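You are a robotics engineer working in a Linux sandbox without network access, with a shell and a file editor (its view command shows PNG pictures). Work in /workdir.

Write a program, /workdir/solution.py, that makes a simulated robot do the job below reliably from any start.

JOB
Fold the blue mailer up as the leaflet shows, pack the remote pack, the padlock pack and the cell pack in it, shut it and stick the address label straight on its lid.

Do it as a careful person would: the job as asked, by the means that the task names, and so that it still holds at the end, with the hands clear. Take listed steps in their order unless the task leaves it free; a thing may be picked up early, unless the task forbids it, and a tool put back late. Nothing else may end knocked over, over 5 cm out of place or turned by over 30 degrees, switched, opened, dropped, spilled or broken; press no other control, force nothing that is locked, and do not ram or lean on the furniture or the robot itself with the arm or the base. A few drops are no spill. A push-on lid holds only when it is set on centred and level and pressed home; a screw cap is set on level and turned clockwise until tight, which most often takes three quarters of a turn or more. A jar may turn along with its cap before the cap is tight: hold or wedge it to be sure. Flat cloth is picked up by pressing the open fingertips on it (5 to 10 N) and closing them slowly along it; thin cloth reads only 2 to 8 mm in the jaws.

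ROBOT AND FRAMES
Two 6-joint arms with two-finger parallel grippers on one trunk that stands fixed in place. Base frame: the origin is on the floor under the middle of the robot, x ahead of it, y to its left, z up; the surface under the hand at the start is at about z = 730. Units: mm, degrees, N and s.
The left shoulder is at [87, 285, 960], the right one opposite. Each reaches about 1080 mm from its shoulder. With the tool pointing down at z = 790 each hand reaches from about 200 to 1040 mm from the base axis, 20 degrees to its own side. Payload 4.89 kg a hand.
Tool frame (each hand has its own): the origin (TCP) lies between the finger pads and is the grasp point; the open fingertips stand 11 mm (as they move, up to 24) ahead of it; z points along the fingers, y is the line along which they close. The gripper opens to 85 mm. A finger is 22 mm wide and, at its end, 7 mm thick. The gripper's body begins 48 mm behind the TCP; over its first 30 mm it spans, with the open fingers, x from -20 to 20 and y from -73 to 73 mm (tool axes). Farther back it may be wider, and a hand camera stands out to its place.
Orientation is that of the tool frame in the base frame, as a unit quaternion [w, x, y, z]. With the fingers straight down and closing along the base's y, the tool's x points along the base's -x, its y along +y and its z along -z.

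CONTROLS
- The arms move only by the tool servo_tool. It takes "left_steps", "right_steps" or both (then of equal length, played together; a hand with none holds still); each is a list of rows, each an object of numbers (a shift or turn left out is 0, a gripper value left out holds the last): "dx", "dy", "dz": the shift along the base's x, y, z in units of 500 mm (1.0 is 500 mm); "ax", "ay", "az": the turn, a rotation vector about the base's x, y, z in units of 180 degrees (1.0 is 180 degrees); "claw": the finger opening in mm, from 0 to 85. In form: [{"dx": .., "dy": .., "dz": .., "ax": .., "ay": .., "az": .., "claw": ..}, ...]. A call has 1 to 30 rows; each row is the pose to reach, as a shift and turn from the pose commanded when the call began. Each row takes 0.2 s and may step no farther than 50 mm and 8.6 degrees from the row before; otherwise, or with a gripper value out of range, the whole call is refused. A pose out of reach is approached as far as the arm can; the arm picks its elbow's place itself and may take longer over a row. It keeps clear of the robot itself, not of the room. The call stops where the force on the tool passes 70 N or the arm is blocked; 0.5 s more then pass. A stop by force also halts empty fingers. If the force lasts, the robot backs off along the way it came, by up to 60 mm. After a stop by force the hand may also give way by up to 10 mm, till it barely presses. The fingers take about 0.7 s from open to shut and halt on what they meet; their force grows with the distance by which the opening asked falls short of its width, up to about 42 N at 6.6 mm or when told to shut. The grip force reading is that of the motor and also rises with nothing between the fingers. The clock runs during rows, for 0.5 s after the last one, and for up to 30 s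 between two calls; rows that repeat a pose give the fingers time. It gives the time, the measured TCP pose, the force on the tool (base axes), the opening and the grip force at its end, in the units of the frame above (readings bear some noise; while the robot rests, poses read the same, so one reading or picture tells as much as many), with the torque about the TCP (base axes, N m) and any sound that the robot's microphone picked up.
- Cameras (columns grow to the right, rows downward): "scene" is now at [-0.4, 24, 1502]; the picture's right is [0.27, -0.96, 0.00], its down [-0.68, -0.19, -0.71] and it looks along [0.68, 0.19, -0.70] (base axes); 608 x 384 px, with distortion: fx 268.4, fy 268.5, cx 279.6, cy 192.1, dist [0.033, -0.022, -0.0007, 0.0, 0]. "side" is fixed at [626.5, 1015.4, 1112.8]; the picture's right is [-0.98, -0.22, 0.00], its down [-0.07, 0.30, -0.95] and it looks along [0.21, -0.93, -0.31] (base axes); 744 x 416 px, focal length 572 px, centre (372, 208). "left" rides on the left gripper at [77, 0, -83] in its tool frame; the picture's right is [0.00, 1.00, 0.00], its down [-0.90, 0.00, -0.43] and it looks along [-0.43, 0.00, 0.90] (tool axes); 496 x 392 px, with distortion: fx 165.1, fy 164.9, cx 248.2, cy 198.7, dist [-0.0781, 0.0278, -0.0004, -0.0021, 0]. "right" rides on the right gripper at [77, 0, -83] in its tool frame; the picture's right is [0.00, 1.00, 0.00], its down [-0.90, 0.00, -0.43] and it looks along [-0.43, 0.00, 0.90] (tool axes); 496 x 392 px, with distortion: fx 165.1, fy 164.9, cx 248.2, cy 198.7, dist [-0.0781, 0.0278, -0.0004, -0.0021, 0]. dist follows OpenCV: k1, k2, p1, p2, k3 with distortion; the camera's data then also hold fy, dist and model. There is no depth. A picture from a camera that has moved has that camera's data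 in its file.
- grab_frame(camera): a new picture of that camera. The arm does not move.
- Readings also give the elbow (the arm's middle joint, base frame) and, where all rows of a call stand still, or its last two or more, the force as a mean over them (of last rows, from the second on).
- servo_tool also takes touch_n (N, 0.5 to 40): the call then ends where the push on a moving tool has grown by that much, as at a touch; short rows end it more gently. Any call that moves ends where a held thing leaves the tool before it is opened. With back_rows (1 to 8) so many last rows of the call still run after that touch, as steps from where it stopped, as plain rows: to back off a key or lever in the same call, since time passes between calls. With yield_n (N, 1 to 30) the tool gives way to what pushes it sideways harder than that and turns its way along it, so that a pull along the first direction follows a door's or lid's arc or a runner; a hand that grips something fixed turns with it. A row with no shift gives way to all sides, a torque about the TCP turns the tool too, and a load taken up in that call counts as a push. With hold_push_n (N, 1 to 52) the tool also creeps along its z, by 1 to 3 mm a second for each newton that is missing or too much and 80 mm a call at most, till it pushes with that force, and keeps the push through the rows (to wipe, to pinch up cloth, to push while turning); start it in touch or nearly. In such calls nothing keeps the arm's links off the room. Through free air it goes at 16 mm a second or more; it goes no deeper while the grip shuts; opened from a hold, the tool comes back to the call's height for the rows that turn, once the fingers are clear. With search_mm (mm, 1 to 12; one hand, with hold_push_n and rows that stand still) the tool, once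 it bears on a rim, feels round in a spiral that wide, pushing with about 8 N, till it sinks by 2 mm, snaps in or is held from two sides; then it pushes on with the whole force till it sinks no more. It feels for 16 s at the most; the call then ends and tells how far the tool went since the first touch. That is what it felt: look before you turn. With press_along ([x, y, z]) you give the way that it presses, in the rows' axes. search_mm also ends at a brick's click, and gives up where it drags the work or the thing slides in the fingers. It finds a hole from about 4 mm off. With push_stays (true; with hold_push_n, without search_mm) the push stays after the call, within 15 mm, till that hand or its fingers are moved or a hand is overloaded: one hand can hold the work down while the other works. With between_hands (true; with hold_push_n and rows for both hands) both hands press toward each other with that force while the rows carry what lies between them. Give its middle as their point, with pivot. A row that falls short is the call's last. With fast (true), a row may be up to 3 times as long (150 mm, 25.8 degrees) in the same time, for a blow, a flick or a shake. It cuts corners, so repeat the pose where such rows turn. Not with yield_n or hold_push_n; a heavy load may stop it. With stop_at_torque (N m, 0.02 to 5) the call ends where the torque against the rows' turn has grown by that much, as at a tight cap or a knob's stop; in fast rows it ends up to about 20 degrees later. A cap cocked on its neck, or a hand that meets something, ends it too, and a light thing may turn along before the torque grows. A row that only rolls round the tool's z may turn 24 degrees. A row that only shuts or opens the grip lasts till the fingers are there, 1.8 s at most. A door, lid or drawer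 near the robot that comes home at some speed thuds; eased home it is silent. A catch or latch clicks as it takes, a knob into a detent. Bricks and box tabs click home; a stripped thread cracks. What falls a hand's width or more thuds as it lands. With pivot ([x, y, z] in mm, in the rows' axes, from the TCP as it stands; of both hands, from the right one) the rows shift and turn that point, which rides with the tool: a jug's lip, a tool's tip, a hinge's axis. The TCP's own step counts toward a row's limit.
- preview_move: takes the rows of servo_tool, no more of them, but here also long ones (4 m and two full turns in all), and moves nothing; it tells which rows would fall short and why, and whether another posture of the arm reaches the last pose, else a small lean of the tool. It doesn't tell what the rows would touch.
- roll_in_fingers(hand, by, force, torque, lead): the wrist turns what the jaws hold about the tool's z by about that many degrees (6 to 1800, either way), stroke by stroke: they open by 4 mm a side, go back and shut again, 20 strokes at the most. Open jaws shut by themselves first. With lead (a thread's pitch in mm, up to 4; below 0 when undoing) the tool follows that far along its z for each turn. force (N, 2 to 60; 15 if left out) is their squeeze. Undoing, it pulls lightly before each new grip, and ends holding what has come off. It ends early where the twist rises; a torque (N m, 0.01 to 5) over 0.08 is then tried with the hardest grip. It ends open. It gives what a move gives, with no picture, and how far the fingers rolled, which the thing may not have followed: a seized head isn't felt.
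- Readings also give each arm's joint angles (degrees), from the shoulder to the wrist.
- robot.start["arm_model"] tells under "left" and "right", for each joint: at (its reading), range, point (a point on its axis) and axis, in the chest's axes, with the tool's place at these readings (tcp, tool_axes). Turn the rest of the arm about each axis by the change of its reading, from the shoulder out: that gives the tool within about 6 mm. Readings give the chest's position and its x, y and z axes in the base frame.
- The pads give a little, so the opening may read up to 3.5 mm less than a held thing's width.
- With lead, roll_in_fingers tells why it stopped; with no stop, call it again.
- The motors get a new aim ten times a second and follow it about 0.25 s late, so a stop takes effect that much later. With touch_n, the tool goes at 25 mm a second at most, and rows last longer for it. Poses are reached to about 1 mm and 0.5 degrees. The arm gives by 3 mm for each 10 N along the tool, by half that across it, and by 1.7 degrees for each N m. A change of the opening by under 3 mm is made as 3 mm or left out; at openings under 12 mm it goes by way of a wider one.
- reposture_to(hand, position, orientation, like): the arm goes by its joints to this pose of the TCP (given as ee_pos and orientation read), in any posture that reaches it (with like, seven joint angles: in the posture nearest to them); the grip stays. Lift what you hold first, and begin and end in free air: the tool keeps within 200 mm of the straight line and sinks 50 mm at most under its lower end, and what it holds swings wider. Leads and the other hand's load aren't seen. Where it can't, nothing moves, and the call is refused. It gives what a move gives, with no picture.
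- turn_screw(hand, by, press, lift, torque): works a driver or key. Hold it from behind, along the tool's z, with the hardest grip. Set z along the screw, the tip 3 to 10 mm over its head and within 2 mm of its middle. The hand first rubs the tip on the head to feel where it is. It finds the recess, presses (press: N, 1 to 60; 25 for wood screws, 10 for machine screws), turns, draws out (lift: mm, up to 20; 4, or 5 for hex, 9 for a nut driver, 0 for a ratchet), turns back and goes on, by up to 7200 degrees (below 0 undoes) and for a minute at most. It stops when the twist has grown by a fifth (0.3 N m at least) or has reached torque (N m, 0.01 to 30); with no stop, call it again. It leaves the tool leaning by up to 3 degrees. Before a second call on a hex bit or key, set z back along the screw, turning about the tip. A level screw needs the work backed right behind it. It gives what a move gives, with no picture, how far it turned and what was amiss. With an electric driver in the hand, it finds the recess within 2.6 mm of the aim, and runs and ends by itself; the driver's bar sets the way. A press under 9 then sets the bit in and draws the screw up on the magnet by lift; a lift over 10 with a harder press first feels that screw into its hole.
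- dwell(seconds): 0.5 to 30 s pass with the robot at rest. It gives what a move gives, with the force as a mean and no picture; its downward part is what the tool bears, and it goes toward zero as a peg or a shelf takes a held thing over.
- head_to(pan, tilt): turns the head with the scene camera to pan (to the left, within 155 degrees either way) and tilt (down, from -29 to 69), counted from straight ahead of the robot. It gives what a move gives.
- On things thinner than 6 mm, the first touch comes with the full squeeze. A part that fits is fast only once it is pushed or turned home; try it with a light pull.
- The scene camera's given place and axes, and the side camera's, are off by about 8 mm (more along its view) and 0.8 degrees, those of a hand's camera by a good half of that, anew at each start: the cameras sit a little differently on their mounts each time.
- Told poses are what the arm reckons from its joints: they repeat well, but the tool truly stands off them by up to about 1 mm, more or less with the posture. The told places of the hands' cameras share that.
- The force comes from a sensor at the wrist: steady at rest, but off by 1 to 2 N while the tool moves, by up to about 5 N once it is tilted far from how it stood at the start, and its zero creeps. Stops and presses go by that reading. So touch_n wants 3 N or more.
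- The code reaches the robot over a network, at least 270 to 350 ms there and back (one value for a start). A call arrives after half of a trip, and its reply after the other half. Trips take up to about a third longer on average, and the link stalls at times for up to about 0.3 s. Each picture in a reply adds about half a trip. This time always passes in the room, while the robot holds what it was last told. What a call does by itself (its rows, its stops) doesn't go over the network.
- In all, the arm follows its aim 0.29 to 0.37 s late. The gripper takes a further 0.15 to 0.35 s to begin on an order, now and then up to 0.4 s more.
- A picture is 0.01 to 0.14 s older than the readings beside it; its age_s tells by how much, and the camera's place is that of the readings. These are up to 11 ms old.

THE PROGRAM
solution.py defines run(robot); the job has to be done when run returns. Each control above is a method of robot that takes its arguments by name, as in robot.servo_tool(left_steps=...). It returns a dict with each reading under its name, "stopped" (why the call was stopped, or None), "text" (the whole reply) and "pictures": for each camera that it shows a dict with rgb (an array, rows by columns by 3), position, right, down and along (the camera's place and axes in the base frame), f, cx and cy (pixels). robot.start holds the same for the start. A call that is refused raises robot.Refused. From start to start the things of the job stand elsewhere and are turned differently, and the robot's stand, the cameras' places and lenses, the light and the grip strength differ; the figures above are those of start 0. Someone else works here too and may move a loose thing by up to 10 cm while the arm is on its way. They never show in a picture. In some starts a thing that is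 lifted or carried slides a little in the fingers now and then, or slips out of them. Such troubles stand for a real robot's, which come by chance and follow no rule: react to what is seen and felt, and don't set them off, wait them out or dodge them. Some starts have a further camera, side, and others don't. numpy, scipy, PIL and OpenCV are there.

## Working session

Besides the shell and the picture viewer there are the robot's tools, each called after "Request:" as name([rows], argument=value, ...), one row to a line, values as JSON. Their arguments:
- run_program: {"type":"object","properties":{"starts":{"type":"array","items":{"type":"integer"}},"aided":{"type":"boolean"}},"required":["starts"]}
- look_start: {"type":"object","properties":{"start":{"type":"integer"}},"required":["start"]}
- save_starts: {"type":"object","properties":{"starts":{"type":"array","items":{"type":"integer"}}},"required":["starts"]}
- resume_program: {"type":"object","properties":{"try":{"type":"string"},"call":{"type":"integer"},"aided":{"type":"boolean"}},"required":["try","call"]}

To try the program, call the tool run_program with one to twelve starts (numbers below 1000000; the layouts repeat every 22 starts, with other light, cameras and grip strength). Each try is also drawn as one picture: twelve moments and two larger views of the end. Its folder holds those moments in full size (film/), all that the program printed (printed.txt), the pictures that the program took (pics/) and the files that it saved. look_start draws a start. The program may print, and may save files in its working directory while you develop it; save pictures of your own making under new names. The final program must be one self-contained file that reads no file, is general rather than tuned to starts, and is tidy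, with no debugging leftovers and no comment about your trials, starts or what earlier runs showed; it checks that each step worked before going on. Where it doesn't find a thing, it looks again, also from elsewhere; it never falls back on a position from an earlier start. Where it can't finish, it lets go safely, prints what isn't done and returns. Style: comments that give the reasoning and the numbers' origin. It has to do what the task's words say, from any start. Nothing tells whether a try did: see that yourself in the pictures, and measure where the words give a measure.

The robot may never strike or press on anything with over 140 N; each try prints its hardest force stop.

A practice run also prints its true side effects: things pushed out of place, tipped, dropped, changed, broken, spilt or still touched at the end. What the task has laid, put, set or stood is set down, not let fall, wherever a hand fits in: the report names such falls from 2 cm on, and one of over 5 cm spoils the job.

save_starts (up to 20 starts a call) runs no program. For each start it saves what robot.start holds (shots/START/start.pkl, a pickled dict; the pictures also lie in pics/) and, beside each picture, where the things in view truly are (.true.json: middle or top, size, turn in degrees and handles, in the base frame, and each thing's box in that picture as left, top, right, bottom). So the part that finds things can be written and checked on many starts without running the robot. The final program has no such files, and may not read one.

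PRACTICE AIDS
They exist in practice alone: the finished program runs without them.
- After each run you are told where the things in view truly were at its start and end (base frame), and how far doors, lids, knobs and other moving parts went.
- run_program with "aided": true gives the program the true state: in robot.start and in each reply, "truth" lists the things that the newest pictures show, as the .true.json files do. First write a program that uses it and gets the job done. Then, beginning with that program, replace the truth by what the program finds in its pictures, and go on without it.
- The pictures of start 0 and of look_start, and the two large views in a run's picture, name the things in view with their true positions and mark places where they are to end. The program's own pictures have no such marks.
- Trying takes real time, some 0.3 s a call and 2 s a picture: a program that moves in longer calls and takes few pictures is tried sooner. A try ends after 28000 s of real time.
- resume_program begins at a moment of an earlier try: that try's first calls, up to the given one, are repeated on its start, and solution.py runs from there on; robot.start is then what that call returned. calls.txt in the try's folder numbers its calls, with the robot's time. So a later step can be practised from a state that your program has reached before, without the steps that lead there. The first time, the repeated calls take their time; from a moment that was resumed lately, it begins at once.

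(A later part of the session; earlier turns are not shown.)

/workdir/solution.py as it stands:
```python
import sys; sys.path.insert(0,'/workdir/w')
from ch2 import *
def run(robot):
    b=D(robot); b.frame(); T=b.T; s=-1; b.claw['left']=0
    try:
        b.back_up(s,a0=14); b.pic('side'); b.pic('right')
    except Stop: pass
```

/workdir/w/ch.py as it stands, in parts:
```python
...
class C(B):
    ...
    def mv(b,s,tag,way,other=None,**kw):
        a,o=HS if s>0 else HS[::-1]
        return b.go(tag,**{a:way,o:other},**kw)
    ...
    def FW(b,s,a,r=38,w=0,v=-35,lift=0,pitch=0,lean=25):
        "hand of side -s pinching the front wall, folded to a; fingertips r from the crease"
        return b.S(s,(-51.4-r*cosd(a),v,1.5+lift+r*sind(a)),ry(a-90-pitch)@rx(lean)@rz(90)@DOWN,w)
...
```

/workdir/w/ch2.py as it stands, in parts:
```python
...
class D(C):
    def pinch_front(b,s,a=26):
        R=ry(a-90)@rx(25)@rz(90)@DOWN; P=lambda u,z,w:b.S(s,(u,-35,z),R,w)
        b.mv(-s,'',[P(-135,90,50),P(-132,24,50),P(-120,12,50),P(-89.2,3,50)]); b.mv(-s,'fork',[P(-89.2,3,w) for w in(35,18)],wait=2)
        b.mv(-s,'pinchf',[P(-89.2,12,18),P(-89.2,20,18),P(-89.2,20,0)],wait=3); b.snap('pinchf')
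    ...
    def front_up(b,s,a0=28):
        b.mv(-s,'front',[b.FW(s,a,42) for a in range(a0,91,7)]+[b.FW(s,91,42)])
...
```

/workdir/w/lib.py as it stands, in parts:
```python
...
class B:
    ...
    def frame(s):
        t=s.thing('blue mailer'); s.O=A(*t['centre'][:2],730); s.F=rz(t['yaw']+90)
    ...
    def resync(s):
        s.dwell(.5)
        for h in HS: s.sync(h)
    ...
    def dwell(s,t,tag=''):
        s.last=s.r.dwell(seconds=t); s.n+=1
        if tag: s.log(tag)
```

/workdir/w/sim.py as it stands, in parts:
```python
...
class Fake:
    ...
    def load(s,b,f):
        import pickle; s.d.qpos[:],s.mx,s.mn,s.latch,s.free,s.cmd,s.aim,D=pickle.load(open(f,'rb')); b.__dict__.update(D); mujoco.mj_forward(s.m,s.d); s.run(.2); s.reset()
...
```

```bash
cd /workdir; cat w/sim.py; cat w/t2.py; cat w/t4.py
```

```text
"""My own stand-in for planning: mailer + two floating grippers, arms only by IK."""
import mujoco, numpy as np, cv2
from scipy.spatial.transform import Rotation as Rot
A=lambda *x: np.array(x,float)
def ik(h,p,R):
    s=1 if h=='left' else -1; z=R[:,2]; W3=np.array(p)-242*z; c=A(60,420*s,960); d=W3-c; r=np.hypot(*d[:2])
    psi=np.arctan2(d[1],d[0])+s*np.arcsin(134/r); f=A(np.cos(psi),np.sin(psi),0); n=A(-f[1],f[0],0)
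    a6=np.cross(z,n); sn=np.linalg.norm(a6); a6/=sn; W2=W3-100*a6; e=W2-c; x,y=e@f,e[2]; D=np.hypot(x,y)
    slack=817.3-D; D=min(D,817.2); t=np.arctan2(y,x)+np.arccos((425**2+D*D-392.3**2)/(2*425*D))
    E=c+425*(f*np.cos(t)+A(0,0,np.sin(t))); m=-s*n; W1=W2-127*m
    q7=np.degrees(np.arctan2(np.cross(a6,-R[:,0])@z,a6@-R[:,0]))
    q4=180-np.degrees(np.arccos((425**2+392.3**2-D*D)/(2*425*392.3))); q5=90-np.degrees(t)+q4+np.degrees(np.arctan2(a6[2],a6@f))
    caps=dict(upper=(c+138*m,E+138*m,56),elbow=(E-45*m,E+190*m,58),fore=(E+7*m,W1,42),w1=(W1-45*m,W2,41),w2=(W2-50*a6,W3,40),w3=(W3-50*z,W3+100*z,40),grip=(W3+100*z,W3+150*z,40))
    cam=np.array(p)+R@A(80,0,-92); caps['cam']=(cam-R[:,1]*8,cam+R[:,1]*8,24)
    return slack,sn,q7,caps,q5
def segd(a,b,c,d):
    t=np.linspace(0,1,25)[:,None]; P=a+(b-a)*t; e=d-c; k=np.clip((P-c)@e/(e@e),0,1)[:,None]
    return np.linalg.norm(P-c-k*e,axis=1).min()
def armgap(cl,cr):
    return min((segd(a[0],a[1],b[0],b[1])-a[2]-b[2],i,j) for i,a in cl.items() for j,b in cr.items() if i not in('upper','elbow') or j not in('upper','elbow'))
PAN={}
def build(x,y,yaw,edge=610):
    meshes=[]
    def mesh(name,poly,rgb='.25 .42 .65 1',t=1.5):
        v=' '.join(f'{a/1e3} {b/1e3} {z/1e3}' for a,b in poly for z in(-t,t)); meshes.append(f'<mesh name="{name}" vertex="{v}"/>')
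        return f'<geom name="{name}" type="mesh" mesh="{name}" class="card" rgba="{rgb}"/>'
    def body(name,pos,axis,L,poly,kids='',rgb='.25 .42 .65 1'):
        PAN[name]=L
        return f'<body name="{name}" pos="{pos[0]/1e3} {pos[1]/1e3} 0"><joint name="{name}" axis="{axis}" damping="{L*6e-6}" frictionloss="{L*4e-5}" armature="2e-5" stiffness="1" {'range="-100 100" solreflimit=".003 1" solimplimit=".99 .999 .001"' if 'top' in name else ''}/>{mesh(name,poly,rgb)}{kids}</body>'
    rect=lambda a,b,c,d:[(a,c),(b,c),(b,d),(a,d)]
    def sides(f): return ''.join(f(s,'left' if s>0 else 'right') for s in(1,-1))
    ear=lambda k,nm:sides(lambda s,n:body(f'{n} {nm} ear',(0,s*89.8),f'{s} 0 0',57,[(k*a,s*b) for a,b in[(2.5,0),(2.5,42),(5,46),(43,46),(57.5,22),(58.5,0)]],rgb='.2 .6 .6 1'))
    front=body('front wall',(-51.4,0),'0 1 0',180,rect(-62,0,-89.8,89.8),ear(-1,'front'))
    wings=sides(lambda s,n:body(f'{n} lid wing',(0,s*81.8),f'{s} 0 0',93,[(a,s*b) for a,b in[(2,0),(5,14),(14,29),(28,43),(46.5,53.5),(76,53.5),(95,0)]],rgb='.5 .4 .7 1'))
    tuck=body('tuck',(99,0),'0 -1 0',154,[(0,-77),(40,-77),(53,-71),(59,-57),(59,57),(53,71),(40,77),(0,77)],rgb='.5 .4 .7 1')
    back=body('back wall',(51.4,0),'0 -1 0',180,rect(0,62.4,-89.8,89.8),ear(1,'back')+body('lid',(62.4,0),'0 -1 0',164,rect(0,100.5,-81.8,81.8),wings+tuck,'.35 .5 .8 1'))
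    def side(s,n):
        inner=body(f'{n} inner wall',(0,s*6.6),f'{s} 0 0',97,[(-48.7,0),(48.7,0),(45,s*61.2),(-45,s*61.2)],rgb='.4 .6 .85 1')
        top=body(f'{n} wall top',(0,s*63),f'{s} 0 0',97,rect(-48.7,48.7,0,s*6.6),inner)
        return body(f'{n} outer wall',(0,s*93.4),f'{s} 0 0',105,rect(-52.5,52.5,0,s*63),top)
    mail=f'<body name="base" pos="{x/1e3} {y/1e3} .7315" euler="0 0 {yaw}"><freejoint/>{mesh("base",rect(-51.4,51.4,-93.4,93.4))}{front}{back}{sides(side)}</body>'
    def grip(h):
        def fing(s):
            e=f'euler="0 0 {0 if s>0 else 180}"'; n=f'{h}{s}'
            return f'''<body {e} gravcomp="1"><body pos="0 .0132 -.0775" gravcomp="1"><joint name="{n}a" class="f"/><geom class="g" name="{n}link" type="box" size=".0195 .005 .030" pos="0 .0185 .022" euler="-40 0 0"/>
            <body pos="0 .037 .044" gravcomp="1"><joint name="{n}b" class="f"/><geom class="g" name="{n}fol" type="box" size=".0135 .013 .006" pos="0 .009 -.003" euler="-20 0 0"/>
            <geom class="g" name="{n}pad" type="box" size=".011 .0035 .01875" pos="0 -.0042 .02575" rgba=".6 .6 .6 1"/></body></body>
            <body pos="0 .0306 -.0835" gravcomp="1"><joint name="{n}c" class="f"/><geom class="g" name="{n}drv" type="box" size=".009 .02 .006" pos="0 .016 -.002"/><geom class="g" name="{n}cpl" type="box" size=".0135 .006 .027" pos="0 .0346 .0197" euler="-7 0 0"/></body></body>'''
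        return f'''<body name="m{h}" mocap="true"/><body name="{h}" gravcomp="1"><freejoint name="{h}"/><inertial pos="0 0 0" mass="1" diaginertia=".006 .006 .006"/>
        <body gravcomp="1"><geom class="g" name="{h}palm" type="box" size=".02 .04 .014" pos="0 0 -.076"/></body><body gravcomp="1"><geom class="g" name="{h}body" type="cylinder" size=".039 .045" pos="0 0 -.127"/></body><body gravcomp="1"><geom class="g" name="{h}w3" type="cylinder" size=".04 .06" pos="0 0 -.232" rgba=".6 .8 .9 1"/></body>
        <body gravcomp="1"><geom class="g" name="{h}cam" type="box" size=".021 .021 .012" pos=".082 0 -.094" euler="0 -25.5 0" rgba=".5 .1 .1 1"/></body><body gravcomp="1"><geom class="g" name="{h}brk" type="capsule" size=".007" fromto=".035 0 -.135 .08 0 -.105"/></body>{fing(1)}{fing(-1)}</body>'''
    act=''.join(f'<position joint="{h}{s}{j}" kp="{60 if j=="b" else 25}" kv=".2" forcerange="{"-9 9" if j=="b" else "-2.3 2.3"}"/>' for h in('left','right') for s in(1,-1) for j in 'ac')
    eq=''.join(f'<joint joint1="{h}{s}b" joint2="{h}{s}a" polycoef="0 -1 0 0 0" solref=".003 1" solimp=".99 .999 .001"/>' for h in('left','right') for s in(1,-1))
    return f'''<mujoco><option timestep=".001" integrator="implicitfast" cone="elliptic" impratio="10"/>
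    <default><geom solref=".003 1" solimp=".97 .995 .001"/><default class="card"><geom density="160" friction=".37" contype="1" conaffinity="7"/></default>
    <default class="g"><geom rgba=".25 .25 .25 1" friction=".55" contype="2" conaffinity="4" mass=".02"/></default><default class="f"><joint axis="1 0 0" armature=".003" damping=".05"/></default></default>
    <asset>{"".join(meshes)}</asset><worldbody><geom name="table" type="box" size=".3 .7 .015" pos="{edge/1e3+.3} -.1 .715" rgba=".8 .68 .5 1" friction=".37" contype="4" conaffinity="0"/>{mail}{grip("left")}{grip("right")}</worldbody>
    <contact>{"".join(f'<exclude body1="{n} outer wall" body2="{n} inner wall"/>' for n in("left","right"))}</contact><equality>{eq}</equality><actuator>{act}</actuator></mujoco>'''
def wang(w): return np.arctan2(37,44)-np.arcsin((37-(85-w)/2)/57.5)
class Fake:
    class Refused(Exception): pass
    def __init__(s,x=690,y=200,yaw=0,edge=610,angles={},quiet=False):
        s.m=m=mujoco.MjModel.from_xml_string(build(x,y,yaw,edge)); s.d=d=mujoco.MjData(m); s.t=0; s.shots=[]; s.notes=[]
        s.names=list(PAN); s.qa=np.array([m.joint(n).qposadr[0] for n in s.names]); s.ji=np.array([m.joint(n).id for n in s.names]); s.L=np.array([PAN[n] for n in s.names])
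        s.mx=np.zeros(len(s.qa)); s.mn=s.mx.copy(); s.latch={}; s.free=0
        for n,(a,mx) in angles.items(): i=s.names.index(n); d.qpos[s.qa[i]]=np.radians(a); s.mx[i]=mx
        s.cmd={'left':[A(540,400,1000),np.diag([-1.,1,-1]),85.],'right':[A(560,-100,1000),np.diag([-1.,1,-1]),85.]}
        s.aim={h:[v[0].copy(),v[1].copy(),v[2]] for h,v in s.cmd.items()}
        for h,v in s.cmd.items(): d.joint(h).qpos[:]=[*v[0]/1e3,0,0,1,0]
        s.F={h:np.zeros(3) for h in s.cmd}; mujoco.mj_forward(m,d); s.reset(); s.run(0.3); s.start=s.read()
    def reset(s): s.worst={'gap':(999,),'slack':(999,),'sing':(9,),'q7':0,'q5':0}; s.touch={}
    def crease(s):
        q=np.degrees(s.d.qpos[s.qa]); s.mx=np.maximum(s.mx,q); s.mn=np.minimum(s.mn,q)
        rest=lambda a:np.interp(a,[0,8,22,55,87,136,180],[0,0,7,25,43,75,102])
        r=rest(s.mx)-rest(-s.mn); big=np.maximum(s.mx,-s.mn); M=np.interp(big,[0,8,14,40,180],[0,.13,.18,.16,.17])*s.L/180
        k=np.where(big<8,.13/8*s.L/180,M/np.maximum(big-rest(big),1))
        for n,v in s.latch.items(): i=s.names.index(n); r[i]=v; k[i]=.1
        s.m.qpos_spring[s.qa]=np.radians(r); s.m.jnt_stiffness[s.ji]=np.degrees(k)
        for n in('left','right'):
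            a=[q[s.names.index(f'{n} {x}')] for x in('outer wall','wall top','inner wall')]
            if abs(a[0]-90)<5 and abs(sum(a)-270)<4 and f'{n} outer wall' not in s.latch:
                s.notes.append('click'); s.latch.update({f'{n} {x}':90 for x in('outer wall','wall top','inner wall')})
        for n in('front wall','back wall'):
            if n not in s.latch and 'right outer wall' in s.latch and q[s.names.index(n)]>88.5 and (n!='front wall' or s.free): s.notes.append('click'); s.latch[n]=89
        s.free=getattr(s,'free',0) or ('right outer wall' in s.latch and q[s.names.index('front wall')]<86)
    def pose(s,h): b=s.d.body(h); return b.xpos*1e3,b.xmat.reshape(3,3).copy()
    def run(s,T,frm=None):
        m,d=s.m,s.d; n=int(round(T/.004)); rv={h:Rot.from_matrix(s.cmd[h][1]@frm[h][1].T).as_rotvec() for h in frm or{}}
        Q=np.zeros(4);q0=np.zeros(4);dq=np.zeros(4);e=np.zeros(3);Qs={}
        for h in s.cmd:
            R=Rot.from_rotvec(np.outer(np.arange(1,n+1)/n,rv[h]))*Rot.from_matrix(frm[h][1]) if h in rv else Rot.from_matrix(np.tile(s.cmd[h][1],(n,1,1)))
            Qs[h]=R.as_quat()[:,[3,0,1,2]]
        for i in range(n):
            for k,(h,(p,R,w)) in enumerate(s.cmd.items()):
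                if h in rv: p=frm[h][0]+(p-frm[h][0])*(i+1)/n
                b=d.body(h); j=d.joint(h); Rb=b.xmat.reshape(3,3); err=p/1e3-b.xpos; z=Rb[:,2]
                F=6700*err-3400*z*(z@err)-130*j.qvel[:3]; mujoco.mju_subQuat(e,Qs[h][i],b.xquat)
                d.xfrc_applied[b.id]=np.r_[F,Rb@(34*e-.8*j.qvel[3:])]; s.F[h]=-F
                s.aim[h][2]+=np.clip(w-s.aim[h][2],-.5,.5); d.ctrl[4*k:4*k+4]=wang(s.aim[h][2])
            s.crease(); mujoco.mj_step(m,d,4)
        s.t+=T; f=np.zeros(6)
        for i,c in enumerate(d.contact):
            a,b=m.geom(c.geom1).name,m.geom(c.geom2).name
            if (a[-3:] in('pad','fol','ink','cpl','drv','alm','ody','cam','brk','tw3'))!=(b[-3:] in('pad','fol','ink','cpl','drv','alm','ody','cam','brk','tw3')):
                mujoco.mj_contactForce(m,d,i,f); key='~'.join(sorted((a,b))).replace('left','L').replace('right','R').replace('-1','').replace('1','').replace(' ',''); s.touch[key]=max(s.touch.get(key,0),f[0])
        K={h:ik(h,*s.cmd[h][:2]) for h in s.cmd}
        s.worst['gap']=min(s.worst['gap'],armgap(K['left'][3],K['right'][3]))
        if np.linalg.norm(s.cmd['left'][0]-s.cmd['right'][0])<300:
            if not hasattr(s,'G'):
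                s.G=[[g for g in range(m.ngeom) if m.geom(g).name.startswith(h) and ' ' not in m.geom(g).name] for h in s.cmd]; s.GP={}
                for g in s.G[0]+s.G[1]:
                    z=m.geom_size[g]; t=m.geom_type[g]
                    if t==6: P=np.array(np.meshgrid(*[np.linspace(-x,x,max(2,int(x/.008)+1)) for x in z])).reshape(3,-1).T
                    else: P=np.array([(z[0]*np.cos(a),z[0]*np.sin(a),h) for a in np.arange(16)*np.pi/8 for h in np.linspace(-z[1],z[1],6)])
                    s.GP[g]=P
            from scipy.spatial import cKDTree
            W=[[(s.GP[g]@d.geom_xmat[g].reshape(3,3).T+d.geom_xpos[g],g) for g in G] for G in s.G]
            P=[np.vstack([w[0] for w in x]) for x in W]; I=[np.concatenate([[w[1]]*len(w[0]) for w in x]) for x in W]
            D,j=cKDTree(P[1]).query(P[0]); i=D.argmin()
            s.worst['gap']=min(s.worst['gap'],(1e3*D[i]-4,m.geom(I[0][i]).name,m.geom(I[1][j[i]]).name))
        for h in K: s.worst['q5']=max(s.worst['q5'],K[h][4]); s.worst['q7']=max(s.worst['q7'],abs(K[h][2])); s.worst['slack']=min(s.worst['slack'],(K[h][0],h)); s.worst['sing']=min(s.worst['sing'],(K[h][1],h))
    def read(s,stopped=None):
        r=dict(stopped=stopped,time_s=s.t,text='\n'.join('sound '+n for n in s.notes),pictures={}); s.notes=[]
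        for h in s.cmd:
            p,R=s.pose(h); r[h+'_ee_pos']=list(p); r[h+'_orientation']=list(s.d.body(h).xquat); r[h+'_contact_force']=list(s.F[h])
            r[h+'_grip_width']=sum(42.5-37+57.5*np.sin(np.arctan2(37,44)-s.d.joint(f'{h}{k}a').qpos[0]) for k in(1,-1))
        p,R=s.pose('base')
        r['truth']=[dict(name='blue mailer',centre=list(p),yaw=np.degrees(np.arctan2(R[1,0],R[0,0]))-90,tilt=round(np.degrees(np.arccos(min(1,R[2,2])))))]+[dict(name='blue mailer '+n,now=np.degrees(s.d.qpos[a])) for n,a in zip(s.names,s.qa)]
        return r
    def report(s):
        w=s.worst; o=f" gap{w['gap'][0]:.0f}{w['gap'][1:]}"*bool(w['gap'][0]<30)+f" slack{w['slack'][0]:.0f}{w['slack'][1][0] if len(w['slack'])>1 else ''}"*bool(w['slack'][0]<40)+f" sing{w['sing'][0]:.2f}"*bool(w['sing'][0]<.4)
        o+=f" q5={w['q5']:.0f}"*bool(w['q5']>258)+f" q7={w['q7']:.0f}"*bool(w['q7']>150)+' '+' '.join(f'{k}:{v:.0f}' for k,v in s.touch.items() if v>.3); s.reset(); return o
    def servo_tool(s,left_steps=None,right_steps=None,touch_n=None,**kw):
        S={h:v for h,v in(('left',left_steps),('right',right_steps)) if v}; c0={h:list(s.cmd[h]) for h in S}; F0={h:s.F[h].copy() for h in S}
        for i in range(len(next(iter(S.values())))):
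            new={}
            for h,v in S.items():
                r=v[i]; new[h]=[c0[h][0]+500*A(*(r.get(k,0) for k in('dx','dy','dz'))),Rot.from_rotvec(np.pi*A(*(r.get(k,0) for k in('ax','ay','az')))).as_matrix()@c0[h][1],r.get('claw',s.cmd[h][2])]
            n=max(1,int(max(np.linalg.norm(new[h][0]-s.cmd[h][0]) for h in S)/1)) if touch_n else 1; old={h:list(s.cmd[h]) for h in S}
            for j in range(1,n+1):
                frm={h:list(s.cmd[h]) for h in S}
                for h in S: s.cmd[h]=[old[h][0]+(new[h][0]-old[h][0])*j/n,*new[h][1:]]
                s.run(.2 if n==1 else .04,frm)
                if touch_n and any(np.linalg.norm(s.F[h]-F0[h])>touch_n+3.3 for h in S):
                    for h in s.cmd: s.cmd[h][0]=s.pose(h)[0]
                    s.run(.3); return s.read('stopped in touch')
        s.run(.3); return s.read()
    def dwell(s,seconds): s.run(min(seconds,1)); return s.read()
    def save(s,b,f):
        import pickle; pickle.dump((s.d.qpos.copy(),s.mx,s.mn,s.latch,s.free,s.cmd,s.aim,{k:v for k,v in b.__dict__.items() if k!='r'}),open(f,'wb'))
    def load(s,b,f):
        import pickle; s.d.qpos[:],s.mx,s.mn,s.latch,s.free,s.cmd,s.aim,D=pickle.load(open(f,'rb')); b.__dict__.update(D); mujoco.mj_forward(s.m,s.d); s.run(.2); s.reset()
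    def view(s,az,el,ctr=None,W=400,H=330,span=420):
        ctr=s.pose('base')[0]+A(0,0,60) if ctr is None else ctr; a,e=np.radians([az,el]); f=-A(np.cos(a)*np.cos(e),np.sin(a)*np.cos(e),np.sin(e)); r=np.cross(f,[0,0,1]); r/=np.linalg.norm(r); dn=np.cross(f,r)
        X,Y=np.meshgrid((np.arange(W)-W/2)*span/W,(np.arange(H)-H/2)*span/W); V=f*1500+X[...,None]*r+Y[...,None]*dn; V/=np.linalg.norm(V,axis=2,keepdims=True)
        g=np.zeros(W*H,np.int32); D=np.zeros(W*H); N=np.zeros((W*H,3)); o=(ctr-1500*f)/1e3; V=V.reshape(-1,3)
        for i in range(W*H): mujoco.mj_ray(s.m,s.d,o,V[i],None,1,-1,g[i:i+1],N[i])
        sh=.55+.45*np.abs(N.reshape(-1,3)@(A(.3,.5,.8))); im=np.where(g[:,None]<0,1,s.m.geom_rgba[g,:3]*sh[:,None]).reshape(H,W,3); g=g.reshape(H,W)
        im[1:,1:][(g[1:,1:]!=g[:-1,1:])|(g[1:,1:]!=g[1:,:-1])]*=.4
        return (np.clip(im,0,1)[...,::-1]*255).astype(np.uint8)
    def grab_frame(s,camera): return dict(s.read(),pictures={camera:None})
    def snap(s,tag,views=((150,25),)):
        for v in views:
            im=s.view(*v).copy(); cv2.putText(im,tag,(4,14),0,.5,(0,0,200)); s.shots.append(im)
    def sheet(s,f='/workdir/w/m.jpg',cols=4):
        I=s.shots+[s.shots[0]*0]*(-len(s.shots)%cols); cv2.imwrite(f,np.vstack([np.hstack(I[i:i+cols]) for i in range(0,len(I),cols)]))
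from ch2 import *; from sim import *
r=Fake(y=230); b=D(r); b.frame(); s=-1
b.snap=lambda t,cam=None:None
b.pinch_front(s); b.swing(s); b.front_up(s)
b.round(s,'bear',1,42,30,89.8,34,28,14)
b.round(s,'fear',-1,90,30,89.8,34,28,2)
b.under3(s); b.roll3(s); del b.snap; r.save(b,'s2.pk')
from ch2 import *; from sim import *
r=Fake(y=230); b=D(r); r.load(b,'s2.pk'); s=-1; r.latch['front wall']=89
V=((235,25),)
b.snap=lambda t,cam=None:r.snap(t,V)
b.back_up(s); b.wall_pinch(s); b.front_release(s); s=1; V=((125,25),)
b.round(s,'bear',1,89,30,89.8,34,28,2)
b.round(s,'fear',-1,89,30,89.8,34,28,2)
b.under4(s); b.roll3(s); del b.snap; r.save(b,'s3.pk'); r.sheet()
```

```bash
cd /workdir; cat runs/021_start2/solution.py; cut -c1-210 runs/021_start2/log.txt; cat runs/010_start2/solution.py | head -20; cat w/lg w/last; cat w/ortho.py w/mont.py
```

```text
import sys; sys.path.insert(0,'/workdir/w')
from ch2 import *
def run(robot):
    b=D(robot); b.frame(); T=b.T; s=-1
    try:
        p=b.tip('right'); b.go('clear',right=T((p[0],p[1]-60,110),rx(35)@rz(90)@DOWN,0)); b.resync(); b.frame()
        b.go(right=T((90,-200,120),rx(45)@DOWN,0))
        b.pinch_front(s); b.swing(s); b.need('back wall',0,30); b.front_up(s)
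        b.round(s,'bear',1,54,30,89.8,34,28,12); b.need('back ear',s,75)
        b.round(s,'fear',-1,90,30,89.8,34,28,2); b.need('front ear',s,75)
        b.under3(s); b.roll3(s)
    except Stop: pass
#1 clear L(-175,42,100)F(-1,-3,0)w0 R(65,-88,104)F(0,0,-1)w0 M(-2,-1,2)y-1 
#5 fork L(-93,36,3)F(-1,-4,-1)w18 R(89,-199,120)F(0,0,-1)w0 M(1,0,3)y-2 t1 
#6 pinchf L(-93,36,20)F(0,-4,1)w4 R(89,-199,120)F(0,0,-1)w0 M(0,0,3)y-1 t1 f=20
#7 nom L(-90,35,20)F(-3,-4,1)w4 R(89,-199,120)F(0,0,-1)w0 M(4,0,3)y-1 t1 f=21
#9 press L(-89,35,20)F(-1,-4,1)w4 R(133,-59,11)F(-1,-1,4)w0 M(4,1,3)y-1 t1 f=21
#10 swing L(87,34,148)F(-4,-3,8)w4 R(133,-59,11)F(2,1,3)w0 M(67,0,53)y-2 t95 RO=-14 b=95 f=13
#11 ease L(-38,36,116)F(1,-3,-1)w3 R(133,-58,11)F(0,1,4)w0 M(24,0,41)y-2 t44 b=41 f=12 lid=4
#13 lay L(-90,36,20)F(-2,-4,2)w4 R(120,-193,98)F(0,0,-1)w0 M(6,1,2)y-1 t1 f=21
#14 front L(-49,35,48)F(4,-1,10)w5 R(120,-193,98)F(0,0,-1)w0 M(10,2,1)y-1 b=39 f=83
#16 bear90 L(-51,37,47)F(-1,2,9)w3 R(46,-91,42)F(0,-3,0)w0 M(2,5,1)y0 RbE=87 b=41 f=90
#17 bear L(-51,37,47)F(-1,2,9)w3 R(66,-60,27)F(-1,-1,1)w0 M(2,5,1)y0 RbE=160 b=25 f=90
#18 bearoff L(-51,37,47)F(0,2,9)w3 R(39,-159,72)F(0,1,-1)w0 M(2,5,1)y0 RbE=83 f=90
#20 fear90 L(-50,36,48)F(0,0,9)w3 R(-24,-92,32)F(0,-1,0)w0 M(2,4,1)y0 RbE=83 RfE=90 b=31 f=89
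#21 fear L(-52,37,47)F(-3,3,10)w3 R(-37,-61,32)F(5,-3,0)w0 M(0,3,1)y-2 RbE=83 RfE=172 b=32 f=90
#22 fearoff L(-51,37,47)F(-1,2,9)w3 R(-16,-160,57)F(0,1,-1)w0 M(0,3,1)y-2 RbE=83 RfE=92 b=32 f=90
#23 lifted L(-73,36,82)F(-1,-2,-1)w3 R(-15,-249,7)F(0,0,-1)w0 M(-3,3,22)y-1 t23 RfE=92 f=37
#24 under L(-73,36,82)F(0,-2,-1)w3 R(-15,-208,7)F(0,-1,-1)w0 M(-2,3,22)y-1 t23 RO=2 RbE=83 RfE=92 f=38
#25 lower L(-50,34,47)F(0,-3,10)w3 R(-15,-208,13)F(0,0,-1)w0 M(2,2,1)y-1 RI=5 RO=10 RT=6 RfE=92 b=33 f=89
#26 up L(-50,35,47)F(0,-3,10)w3 R(-1,-99,107)F(0,-2,-1)w0 M(2,2,1)y-1 RI=6 RO=83 RT=7 RbE=83 RfE=92 b=33 f=89
#27 open L(-50,35,47)F(0,-3,11)w3 R(0,-120,84)F(1,0,0)w68 M(2,2,1)y-1 RI=4 RO=85 RT=5 RbE=85 RfE=92 b=33 f=89
#28 x50 L(-50,35,47)F(0,-3,10)w3 R(0,-77,73)F(0,-2,0)w68 M(2,2,1)y-1 RI=13 RO=90 RT=34 RbE=90 RfE=92 b=33 f=89
#29 two L(-50,35,47)F(0,-2,10)w3 R(0,-73,68)F(0,-1,1)w69 M(2,2,1)y-1 RI=13 RO=90 RT=44 RbE=90 RfE=92 b=33 f=89
#30 x135 L(-51,35,47)F(-1,-1,1)w3 R(0,-74,35)F(-1,1,2)w41 STOP:row 14 (right hand): the held thing left the tool; the commanded pose is now th M(2,2,1)y-1 RI=32 RO=90 RT=100 RbE=90 RfE=91 b=33 f=89
#31 down L(-50,35,48)F(-1,-1,1)w3 R(0,-78,8)F(0,1,1)w34 M(2,2,2)y-1 RI=57 RO=90 RT=100 RbE=90 RfE=90 b=33 f=89
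#32 w28 L(-50,34,48)F(0,-4,1)w3 R(0,-80,9)F(-2,2,0)w28 M(2,1,2)y-1 RI=63 RO=89 RT=98 RbE=89 RfE=90 b=33 f=89
#33 w22 L(-50,35,48)F(0,-2,1)w3 R(0,-84,9)F(-1,1,-1)w32 STOP:row 3 (right hand): the held thing left the tool; the commanded pose is now the M(2,2,2)y-1 RI=78 RO=89 RT=86 RbE=88 RfE=89 b=33 f=89
#34 w16 L(-50,34,48)F(-1,-4,1)w3 R(0,-86,9)F(-1,5,1)w18 M(2,1,2)y-1 RI=96 RO=89 RT=76 RbE=89 RfE=89 b=33 f=89
#35 w10 L(-50,35,48)F(0,-3,0)w3 R(0,-89,10)F(0,3,1)w9 M(2,1,2)y-1 RI=108 RO=90 RT=72 RbE=89 RfE=90 b=33 f=89
#36 w0 L(-50,34,48)F(0,-4,0)w3 R(0,-89,9)F(-1,4,1)w9 M(2,1,2)y-1 RI=106 RO=90 RT=74 RbE=89 RfE=90 b=33 f=89
#38 open L(-50,35,48)F(0,-1,1)w3 R(0,-90,9)F(0,1,0)w30 M(2,2,2)y-1 RI=101 RO=90 RT=78 RbE=89 RfE=90 b=33 f=89
#39 away L(-50,35,48)F(0,-1,1)w3 R(0,-90,85)F(0,2,-1)w30 M(2,2,2)y-1 RI=101 RO=90 RT=78 RbE=89 RfE=90 b=33 f=89
#41 top L(-50,35,47)F(1,-1,-1)w3 R(0,-87,66)F(-2,0,11)w0 |heard: click M(2,2,2)y-1 RI=92 RO=90 RT=88 RbE=90 RfE=90 b=33 f=89
#42 off L(-50,35,48)F(0,-1,0)w3 R(0,-88,85)F(0,0,-1)w0 M(2,2,2)y-1 RI=92 RO=90 RT=88 RbE=89 RfE=89 b=33 f=89
import sys; sys.path.insert(0,'/workdir/w')
from lib import *
def run(robot):
    b=B(robot); b.frame(); T=b.T
    RR=rx(35)@rz(90)@DOWN      # right hand leans to the right
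    b.go(right=T((70,-30,100),RR,85),left=T((-220,40,150),ry(-50)@rz(-90)@DOWN,0))
    b.go(right=T((70,-30,14),RR,85))
    b.go('press',right=T((70,-30,2),RR,85),step=2,wait=2)
    b.go('drag',right=T((-20,0,2),RR,85),left=T((-260,70,100),ry(-50)@rz(-90)@DOWN,0),step=10,wait=2)
    b.frame(); p=b.tip('right')
    b.go('press',right=T((p[0],p[1],-4),RR,85),step=2,wait=2)
    v=25; at=(0,7,0)
    def Q(a,r=45):
        t=np.interp(a,[0,60,100,130],[55,45,25,10])
        return T((-51.4-r*cosd(a)-1.3*sind(a),v,1+r*sind(a)-1.3*cosd(a)),ry(-t)@rz(-90)@DOWN,0,at)
    b.go(left=T((-135,v,-18),ry(-55)@rz(-90)@DOWN,0,at))
    b.go('under',left=Q(-20),wait=2); b.pic()
    cur=-20
    for a in (-10,-5,0,5,10,15,20,30,45,60,90,110,130,150,170):
        b.go(f'to{a}',left=[Q(x) for x in range(cur,a+1,5)],step=8,wait=3); cur=a
#!/bin/bash
D=$(/workdir/w/last ${1:-1}); echo $D; sed -E 's/the force on the tool changed.*asked[^M]*/touch /' $D/log.txt; tail -8 $D/printed.txt | cut -c1-300
#!/bin/bash
ls -d /workdir/runs/* | sort | tail -${1:-1} | head -1
import json,numpy as np,cv2
def load(f):
    c=json.load(open(f.replace('.png','.json'))); c['rgb']=cv2.imread(f)[:,:,::-1].copy(); return c
def proj(c,P):
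    d=P-np.array(c['position']); z=d@np.array(c['along'])
    x=d@np.array(c['right'])/z; y=d@np.array(c['down'])/z
    k1,k2,p1,p2,k3=c.get('dist',[0]*5); r2=x*x+y*y; g=1+k1*r2+k2*r2*r2+k3*r2**3
    xd=x*g+2*p1*x*y+p2*(r2+2*x*x); yd=y*g+p1*(r2+2*y*y)+2*p2*x*y
    return np.stack([c['f']*xd+c['cx'],c.get('fy',c['f'])*yd+c['cy']],-1)
def ortho(c,ctr,yaw,z,ur,vr,s):
    u=np.arange(ur[1],ur[0],-1/s); v=np.arange(vr[1],vr[0],-1/s)
    U,V=np.meshgrid(u,v,indexing='ij'); a=np.radians(yaw)
    P=np.stack([ctr[0]+U*np.cos(a)-V*np.sin(a),ctr[1]+U*np.sin(a)+V*np.cos(a),U*0+z],-1)
    p=proj(c,P).astype(np.float32)
    return cv2.remap(c['rgb'],p[...,0],p[...,1],cv2.INTER_CUBIC)
def grid(im,ur,vr,s,st=20):
    im=im.copy()
    for u in range(int(np.ceil(ur[0]/st))*st,ur[1],st):
        y=int((ur[1]-u)*s); cv2.putText(im,str(u),(0,y+4),0,.4,(255,0,0))
        for v in range(int(np.ceil(vr[0]/st))*st,vr[1],st):
            x=int((vr[1]-v)*s); cv2.circle(im,(x,y),1,(255,0,0),-1); cv2.putText(im,str(v),(x-12,12),0,.4,(255,0,0))
    return im
import sys
from PIL import Image, ImageDraw
def mont(files,out,cols=3,scale=1.0,rot=False):
    ims=[Image.open(f).convert('RGB') for f in files]
    ims=[i.resize((int(i.width*scale),int(i.height*scale)),Image.LANCZOS) for i in ims]
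    if rot: ims=[i.rotate(180) for i in ims]
    w=max(i.width for i in ims);h=max(i.height for i in ims)
    W=Image.new('RGB',(w*cols,h*((len(ims)+cols-1)//cols)))
    for k,i in enumerate(ims):
        ImageDraw.Draw(i).text((3,3),files[k].split('/')[-1],fill=(255,0,0))
        W.paste(i,((k%cols)*w,(k//cols)*h))
    W.save(out)
if __name__=='__main__':
    mont(sys.argv[4:],sys.argv[1],int(sys.argv[2]),abs(float(sys.argv[3])),float(sys.argv[3])<0)
```

```bash
cd /workdir
cat > solution.py <<'E'
import sys; sys.path.insert(0,'/workdir/w')
from ch2 import *
def run(robot):
    b=D(robot); b.frame(); T=b.T; s=-1
    try:
        p=b.tip('right'); b.go('clear',right=T((p[0],p[1]-60,110),rx(35)@rz(90)@DOWN,0)); b.resync(); b.frame()
        b.go(right=T((90,-200,120),rx(45)@DOWN,0))
        b.pinch_front(s); b.front_up(s)
        F=lambda a,w=0:b.FW(s,a,42,w)
        def fold(a0,top,rest,hold=0,rep=1):
            for k in range(rep):
                b.mv(1,f'to{top}',[F(a) for a in list(range(a0,top,7))+[top]],wait=1)
                if hold: b.dwell(hold)
                b.mv(1,'',[F(a) for a in list(range(top,rest,-7))+[rest]]); a0=rest
            b.mv(1,'  rest',F(rest,36),wait=3); b.mv(1,'',F(rest,0),wait=3)
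        fold(91,120,68); fold(68,120,68,hold=20); fold(68,120,68,rep=3)
        fold(68,132,75); fold(75,142,80); b.pic('side'); fold(80,152,85); b.pic('side'); fold(85,160,88); b.pic('side')
    except Stop: pass
E
```

```text
(no output)
```

Request:
resume_program(try="010_start2", call=4, aided=true)

```text
start 2: the program ran to its end; ended at 130 s after 43 calls; force stops 1, the hardest at 149 N; side effects: order box front is still touched; picture: runs/023_start2/film.png
truly, at the start (base frame, mm): blue mailer middle [773.0, 171.0, 731.0], turned -91.0 degrees; remote pack middle [723.0, -89.0, 739.0], turned -84.0 degrees; blue mailer inside top [777.0, 171.0, 733.0], turned -91.0 degrees; padlock pack middle [910.0, -1.0, 738.0], turned 45.0 degrees; cell pack middle [658.0, 10.0, 738.0], turned -90.0 degrees; address label middle [926.0, 446.0, 806.0], turned -72.0 degrees; blue mailer left front ear middle [694.0, 285.0, 731.0], turned to -0.0 degrees (shut 90.0, open 0.0); green lead middle [727.0, -170.0, 734.0]; blue mailer left inner wall middle [777.0, 365.0, 731.0], turned to -0.0 degrees (shut 90.0, open 0.0); blue mailer left wall top middle [776.0, 331.0, 731.0], turned to -0.0 degrees (shut 90.0, open 0.0); blue mailer left outer wall middle [776.0, 296.0, 731.0], turned to -0.0 degrees (shut 90.0, open 0.0); blue mailer right front ear middle [689.0, 60.0, 731.0], turned to -0.0 degrees (shut 90.0, open 0.0); blue mailer front wall middle [690.0, 173.0, 731.0], turned to 0.0 degrees (shut 90.0, open 0.0); black lead middle [726.0, -275.0, 734.0]; blue mailer right inner wall middle [769.0, -23.0, 731.0], turned to -0.0 degrees (shut 90.0, open 0.0); blue mailer right wall top middle [770.0, 11.0, 731.0], turned to -0.0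 degrees (shut 90.0, open 0.0)
truly, at the end (base frame, mm): blue mailer middle [685.0, 201.0, 732.0], turned -91.0 degrees; remote pack middle [723.0, -89.0, 739.0], turned -84.0 degrees; blue mailer inside top [689.0, 201.0, 733.0], turned -91.0 degrees; padlock pack middle [910.0, -1.0, 738.0], turned 45.0 degrees; cell pack middle [606.0, 13.0, 738.0], turned -88.0 degrees; address label middle [926.0, 446.0, 806.0], turned -72.0 degrees; blue mailer front wall middle [632.0, 202.0, 763.0], turned to 88.8 degrees (shut 90.0, open 0.0); blue mailer left front ear middle [631.0, 314.0, 762.0], turned to -7.6 degrees (shut 90.0, open 0.0); blue mailer left outer wall middle [687.0, 326.0, 732.0], turned to 0.5 degrees (shut 90.0, open 0.0); blue mailer left wall top middle [687.0, 361.0, 732.0], turned to 0.2 degrees (shut 90.0, open 0.0); blue mailer back wall middle [768.0, 199.0, 732.0], turned to 0.0 degrees (shut 90.0, open 0.0); blue mailer right front ear middle [628.0, 89.0, 762.0], turned to -7.6 degrees (shut 90.0, open 0.0); blue mailer left back ear middle [768.0, 312.0, 732.0], turned to 1.4 degrees (shut 90.0, open 0.0); blue mailer right inner wall middle [681.0, 7.0, 732.0], turned to 0.0 degrees (shut 90.0, open 0.0); blue mailer left inner wall middle [688.0, 394.0, 733.0], turned to 0.0 degrees (shut 90.0, open 0.0); blue mailer right back ear middle [764.0, 87.0, 732.0], turned to 0.1 degrees (shut 90.0, open 0.0)
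truly, parts that move: blue mailer left front ear turns from 90 (shut) to 0 (open) degrees: -0 at the start, -19.7 to -0 on the way, -7.6 at the end; blue mailer left inner wall turns from 90 (shut) to 0 (open) degrees: -0 at the start, -0 to -0 on the way, 0 at the end; blue mailer left wall top turns from 90 (shut) to 0 (open) degrees: -0 at the start, -0 to 0.2 on the way, 0.2 at the end; blue mailer left outer wall turns from 90 (shut) to 0 (open) degrees: -0 at the start, -0 to 1.2 on the way, 0.5 at the end; blue mailer right front ear turns from 90 (shut) to 0 (open) degrees: -0 at the start, -19.7 to -0 on the way, -7.6 at the end; blue mailer front wall turns from 90 (shut) to 0 (open) degrees: 0 at the start, 0 to 146 on the way, 88.8 at the end; blue mailer right inner wall turns from 90 (shut) to 0 (open) degrees: -0 at the start, -0 to -0 on the way, 0 at the end; blue mailer right wall top turns from 90 (shut) to 0 (open) degrees: -0 at the start, -0 to -0 on the way, 0 at the end
```

```bash
cd /workdir; w/lg | sed 's/ R([^ ]*//' | cut -c1-200
```

```text
/workdir/runs/023_start2
#1 clear L(-175,42,100)F(-1,-3,0)w0 M(-2,-1,2)y-1 
#5 fork L(-89,36,2)F(-1,-4,-1)w18 M(1,0,3)y-2 t1 
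#6 pinchf L(-89,36,20)F(0,-4,1)w4 M(0,1,3)y-1 t2 f=22
#7 front L(-51,35,44)F(0,-1,1)w3 M(1,2,2)y-1 f=89
#8 to120 L(-31,35,38)F(1,0,3)w3 M(0,1,1)y-1 f=119
#10   rest L(-68,36,40)F(0,-2,-1)w36 M(1,1,2)y-1 f=62
#12 to120 L(-31,36,39)F(2,1,4)w3 M(-1,2,1)y-1 f=119
#15   rest L(-68,35,40)F(-1,-1,0)w36 M(0,3,2)y-1 f=68
#17 to120 L(-31,35,38)F(1,0,1)w3 M(1,3,2)y-1 f=119
#19 to120 L(-31,36,38)F(1,0,2)w3 M(0,3,2)y-1 f=119
#21 to120 L(-31,36,38)F(2,-1,2)w3 M(0,3,1)y-1 f=119
#23   rest L(-67,35,40)F(-1,-1,0)w36 M(1,3,2)y-1 f=68
#25 to132 L(-23,35,33)F(1,1,3)w3 M(0,3,1)y-1 f=132
#27   rest L(-62,35,42)F(0,-1,0)w36 M(0,3,2)y-1 f=74
#29 to142 L(-19,36,29)F(1,0,4)w4 M(1,3,2)y-1 LfE=-5 RfE=-5 f=140
#31   rest L(-58,35,43)F(0,-1,0)w36 M(0,3,2)y-1 f=78
#34 to152 L(-15,36,26)F(2,-3,16)w6 M(4,3,1)y-1 LfE=-13 RfE=-13 f=144
#36   rest L(-55,36,43)F(0,-1,0)w36 M(0,3,2)y-1 LfE=-6 RfE=-6 f=82
#39 to160 L(-7,35,30)F(4,-1,5)w5 STOP:stopped in row 13 (left hand): the force on the tool passed  M(11,3,5)y0 t4 LfE=-20 RfE=-20 b=4 f=146
#41   rest L(-54,34,43)F(0,-1,0)w36 M(-2,1,2)y-1 LfE=-8 RfE=-8 f=85
```

View /workdir/runs/023_start2/film.png

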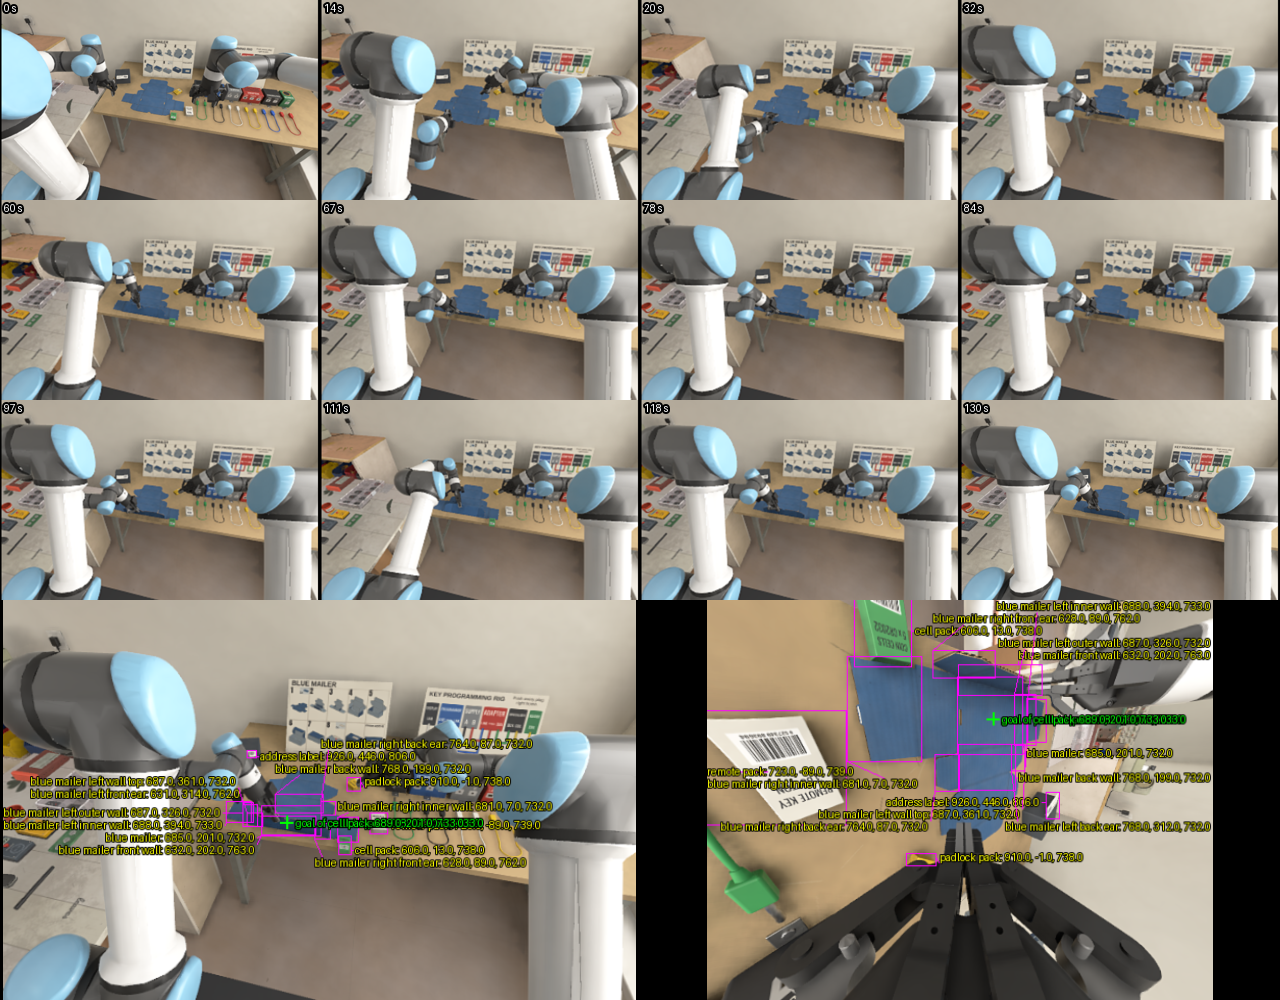

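```bash
cd /workdir; grep -n -A14 '#39 ' runs/023_start2/text.txt | cut -c1-400; python3 - <<'E'
import json,glob,collections
for n in (2,0,5):
    S={}
    for f in glob.glob(f'shots/{n}/pics/*.true.json'):
        j=json.load(open(f)); j=j if isinstance(j,list) else j.get('things',j)
        for t in j:
            if not t['name'].startswith('blue'): S[t['name']]=(t.get('centre',t.get('top')),t.get('size'))
    print(n,S)
E
```

```text
777:#39 to160
778-time_s: 122.0
779-left_ee_pos: [700.1, 244.3, 769.1]
780-left_orientation: [-0.248, 0.508, 0.66, -0.493]
781-left_contact_force: [4.1, -0.6, 5.1]
782-left_ft_torque: [0.02, -0.35, -0.22]
783-left_grip_width: 4.8
784-left_grip_force: 24.4
785-left_joint angles: [-3.8, 77.1, 0.0, 27.9, 39.4, 69.9, -92.0]
786-left_elbow: [473.8, 440.0, 1055.1]
787-right_ee_pos: [771.9, -19.4, 866.6]
788-right_orientation: [0.0, 0.01, 0.924, 0.383]
789-right_contact_force: [0.1, 0.5, -0.4]
790-right_ft_torque: [-0.05, -0.05, 0.0]
791-right_grip_width: 0.0
2 {'remote pack': ([723.0, -89.0, 739.0], [46.0, 76.0, 18.0]), 'padlock pack': ([910.0, -1.0, 738.0], [40.0, 58.0, 17.0]), 'cell pack': ([658.0, 10.0, 738.0], [36.0, 54.0, 16.0]), 'address label': ([926.0, 446.0, 806.0], [89.0, 44.0, 0.0]), 'green lead': ([727.0, -170.0, 734.0], None), 'black lead': ([726.0, -275.0, 734.0], None)}
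0 {'remote pack': ([671.0, 32.0, 739.0], [46.0, 76.0, 18.0]), 'padlock pack': ([775.0, -34.0, 738.0], [40.0, 58.0, 17.0]), 'cell pack': ([976.0, 58.0, 738.0], [36.0, 54.0, 16.0]), 'address label': ([851.0, 463.0, 806.0], [89.0, 44.0, 0.0]), 'green lead': ([727.0, -120.0, 734.0], None), 'black lead': ([727.0, -225.0, 734.0], None), 'white lead': ([726.0, -330.0, 734.0], None), 'green plug': ([828.0, -94.0, 737.0], [17.0, 15.0, 72.0]), 'black plug': ([818.0, -199.0, 737.0], [17.0, 15.0, 52.0])}
5 {'remote pack': ([650.0, 16.0, 739.0], [46.0, 76.0, 18.0]), 'padlock pack': ([793.0, -25.0, 738.0], [40.0, 58.0, 17.0]), 'cell pack': ([881.0, 30.0, 738.0], [36.0, 54.0, 16.0]), 'address label': ([896.0, 514.0, 806.0], [89.0, 44.0, 0.0]), 'green lead': ([727.0, -120.0, 734.0], None), 'black lead': ([727.0, -225.0, 734.0], None)}
```

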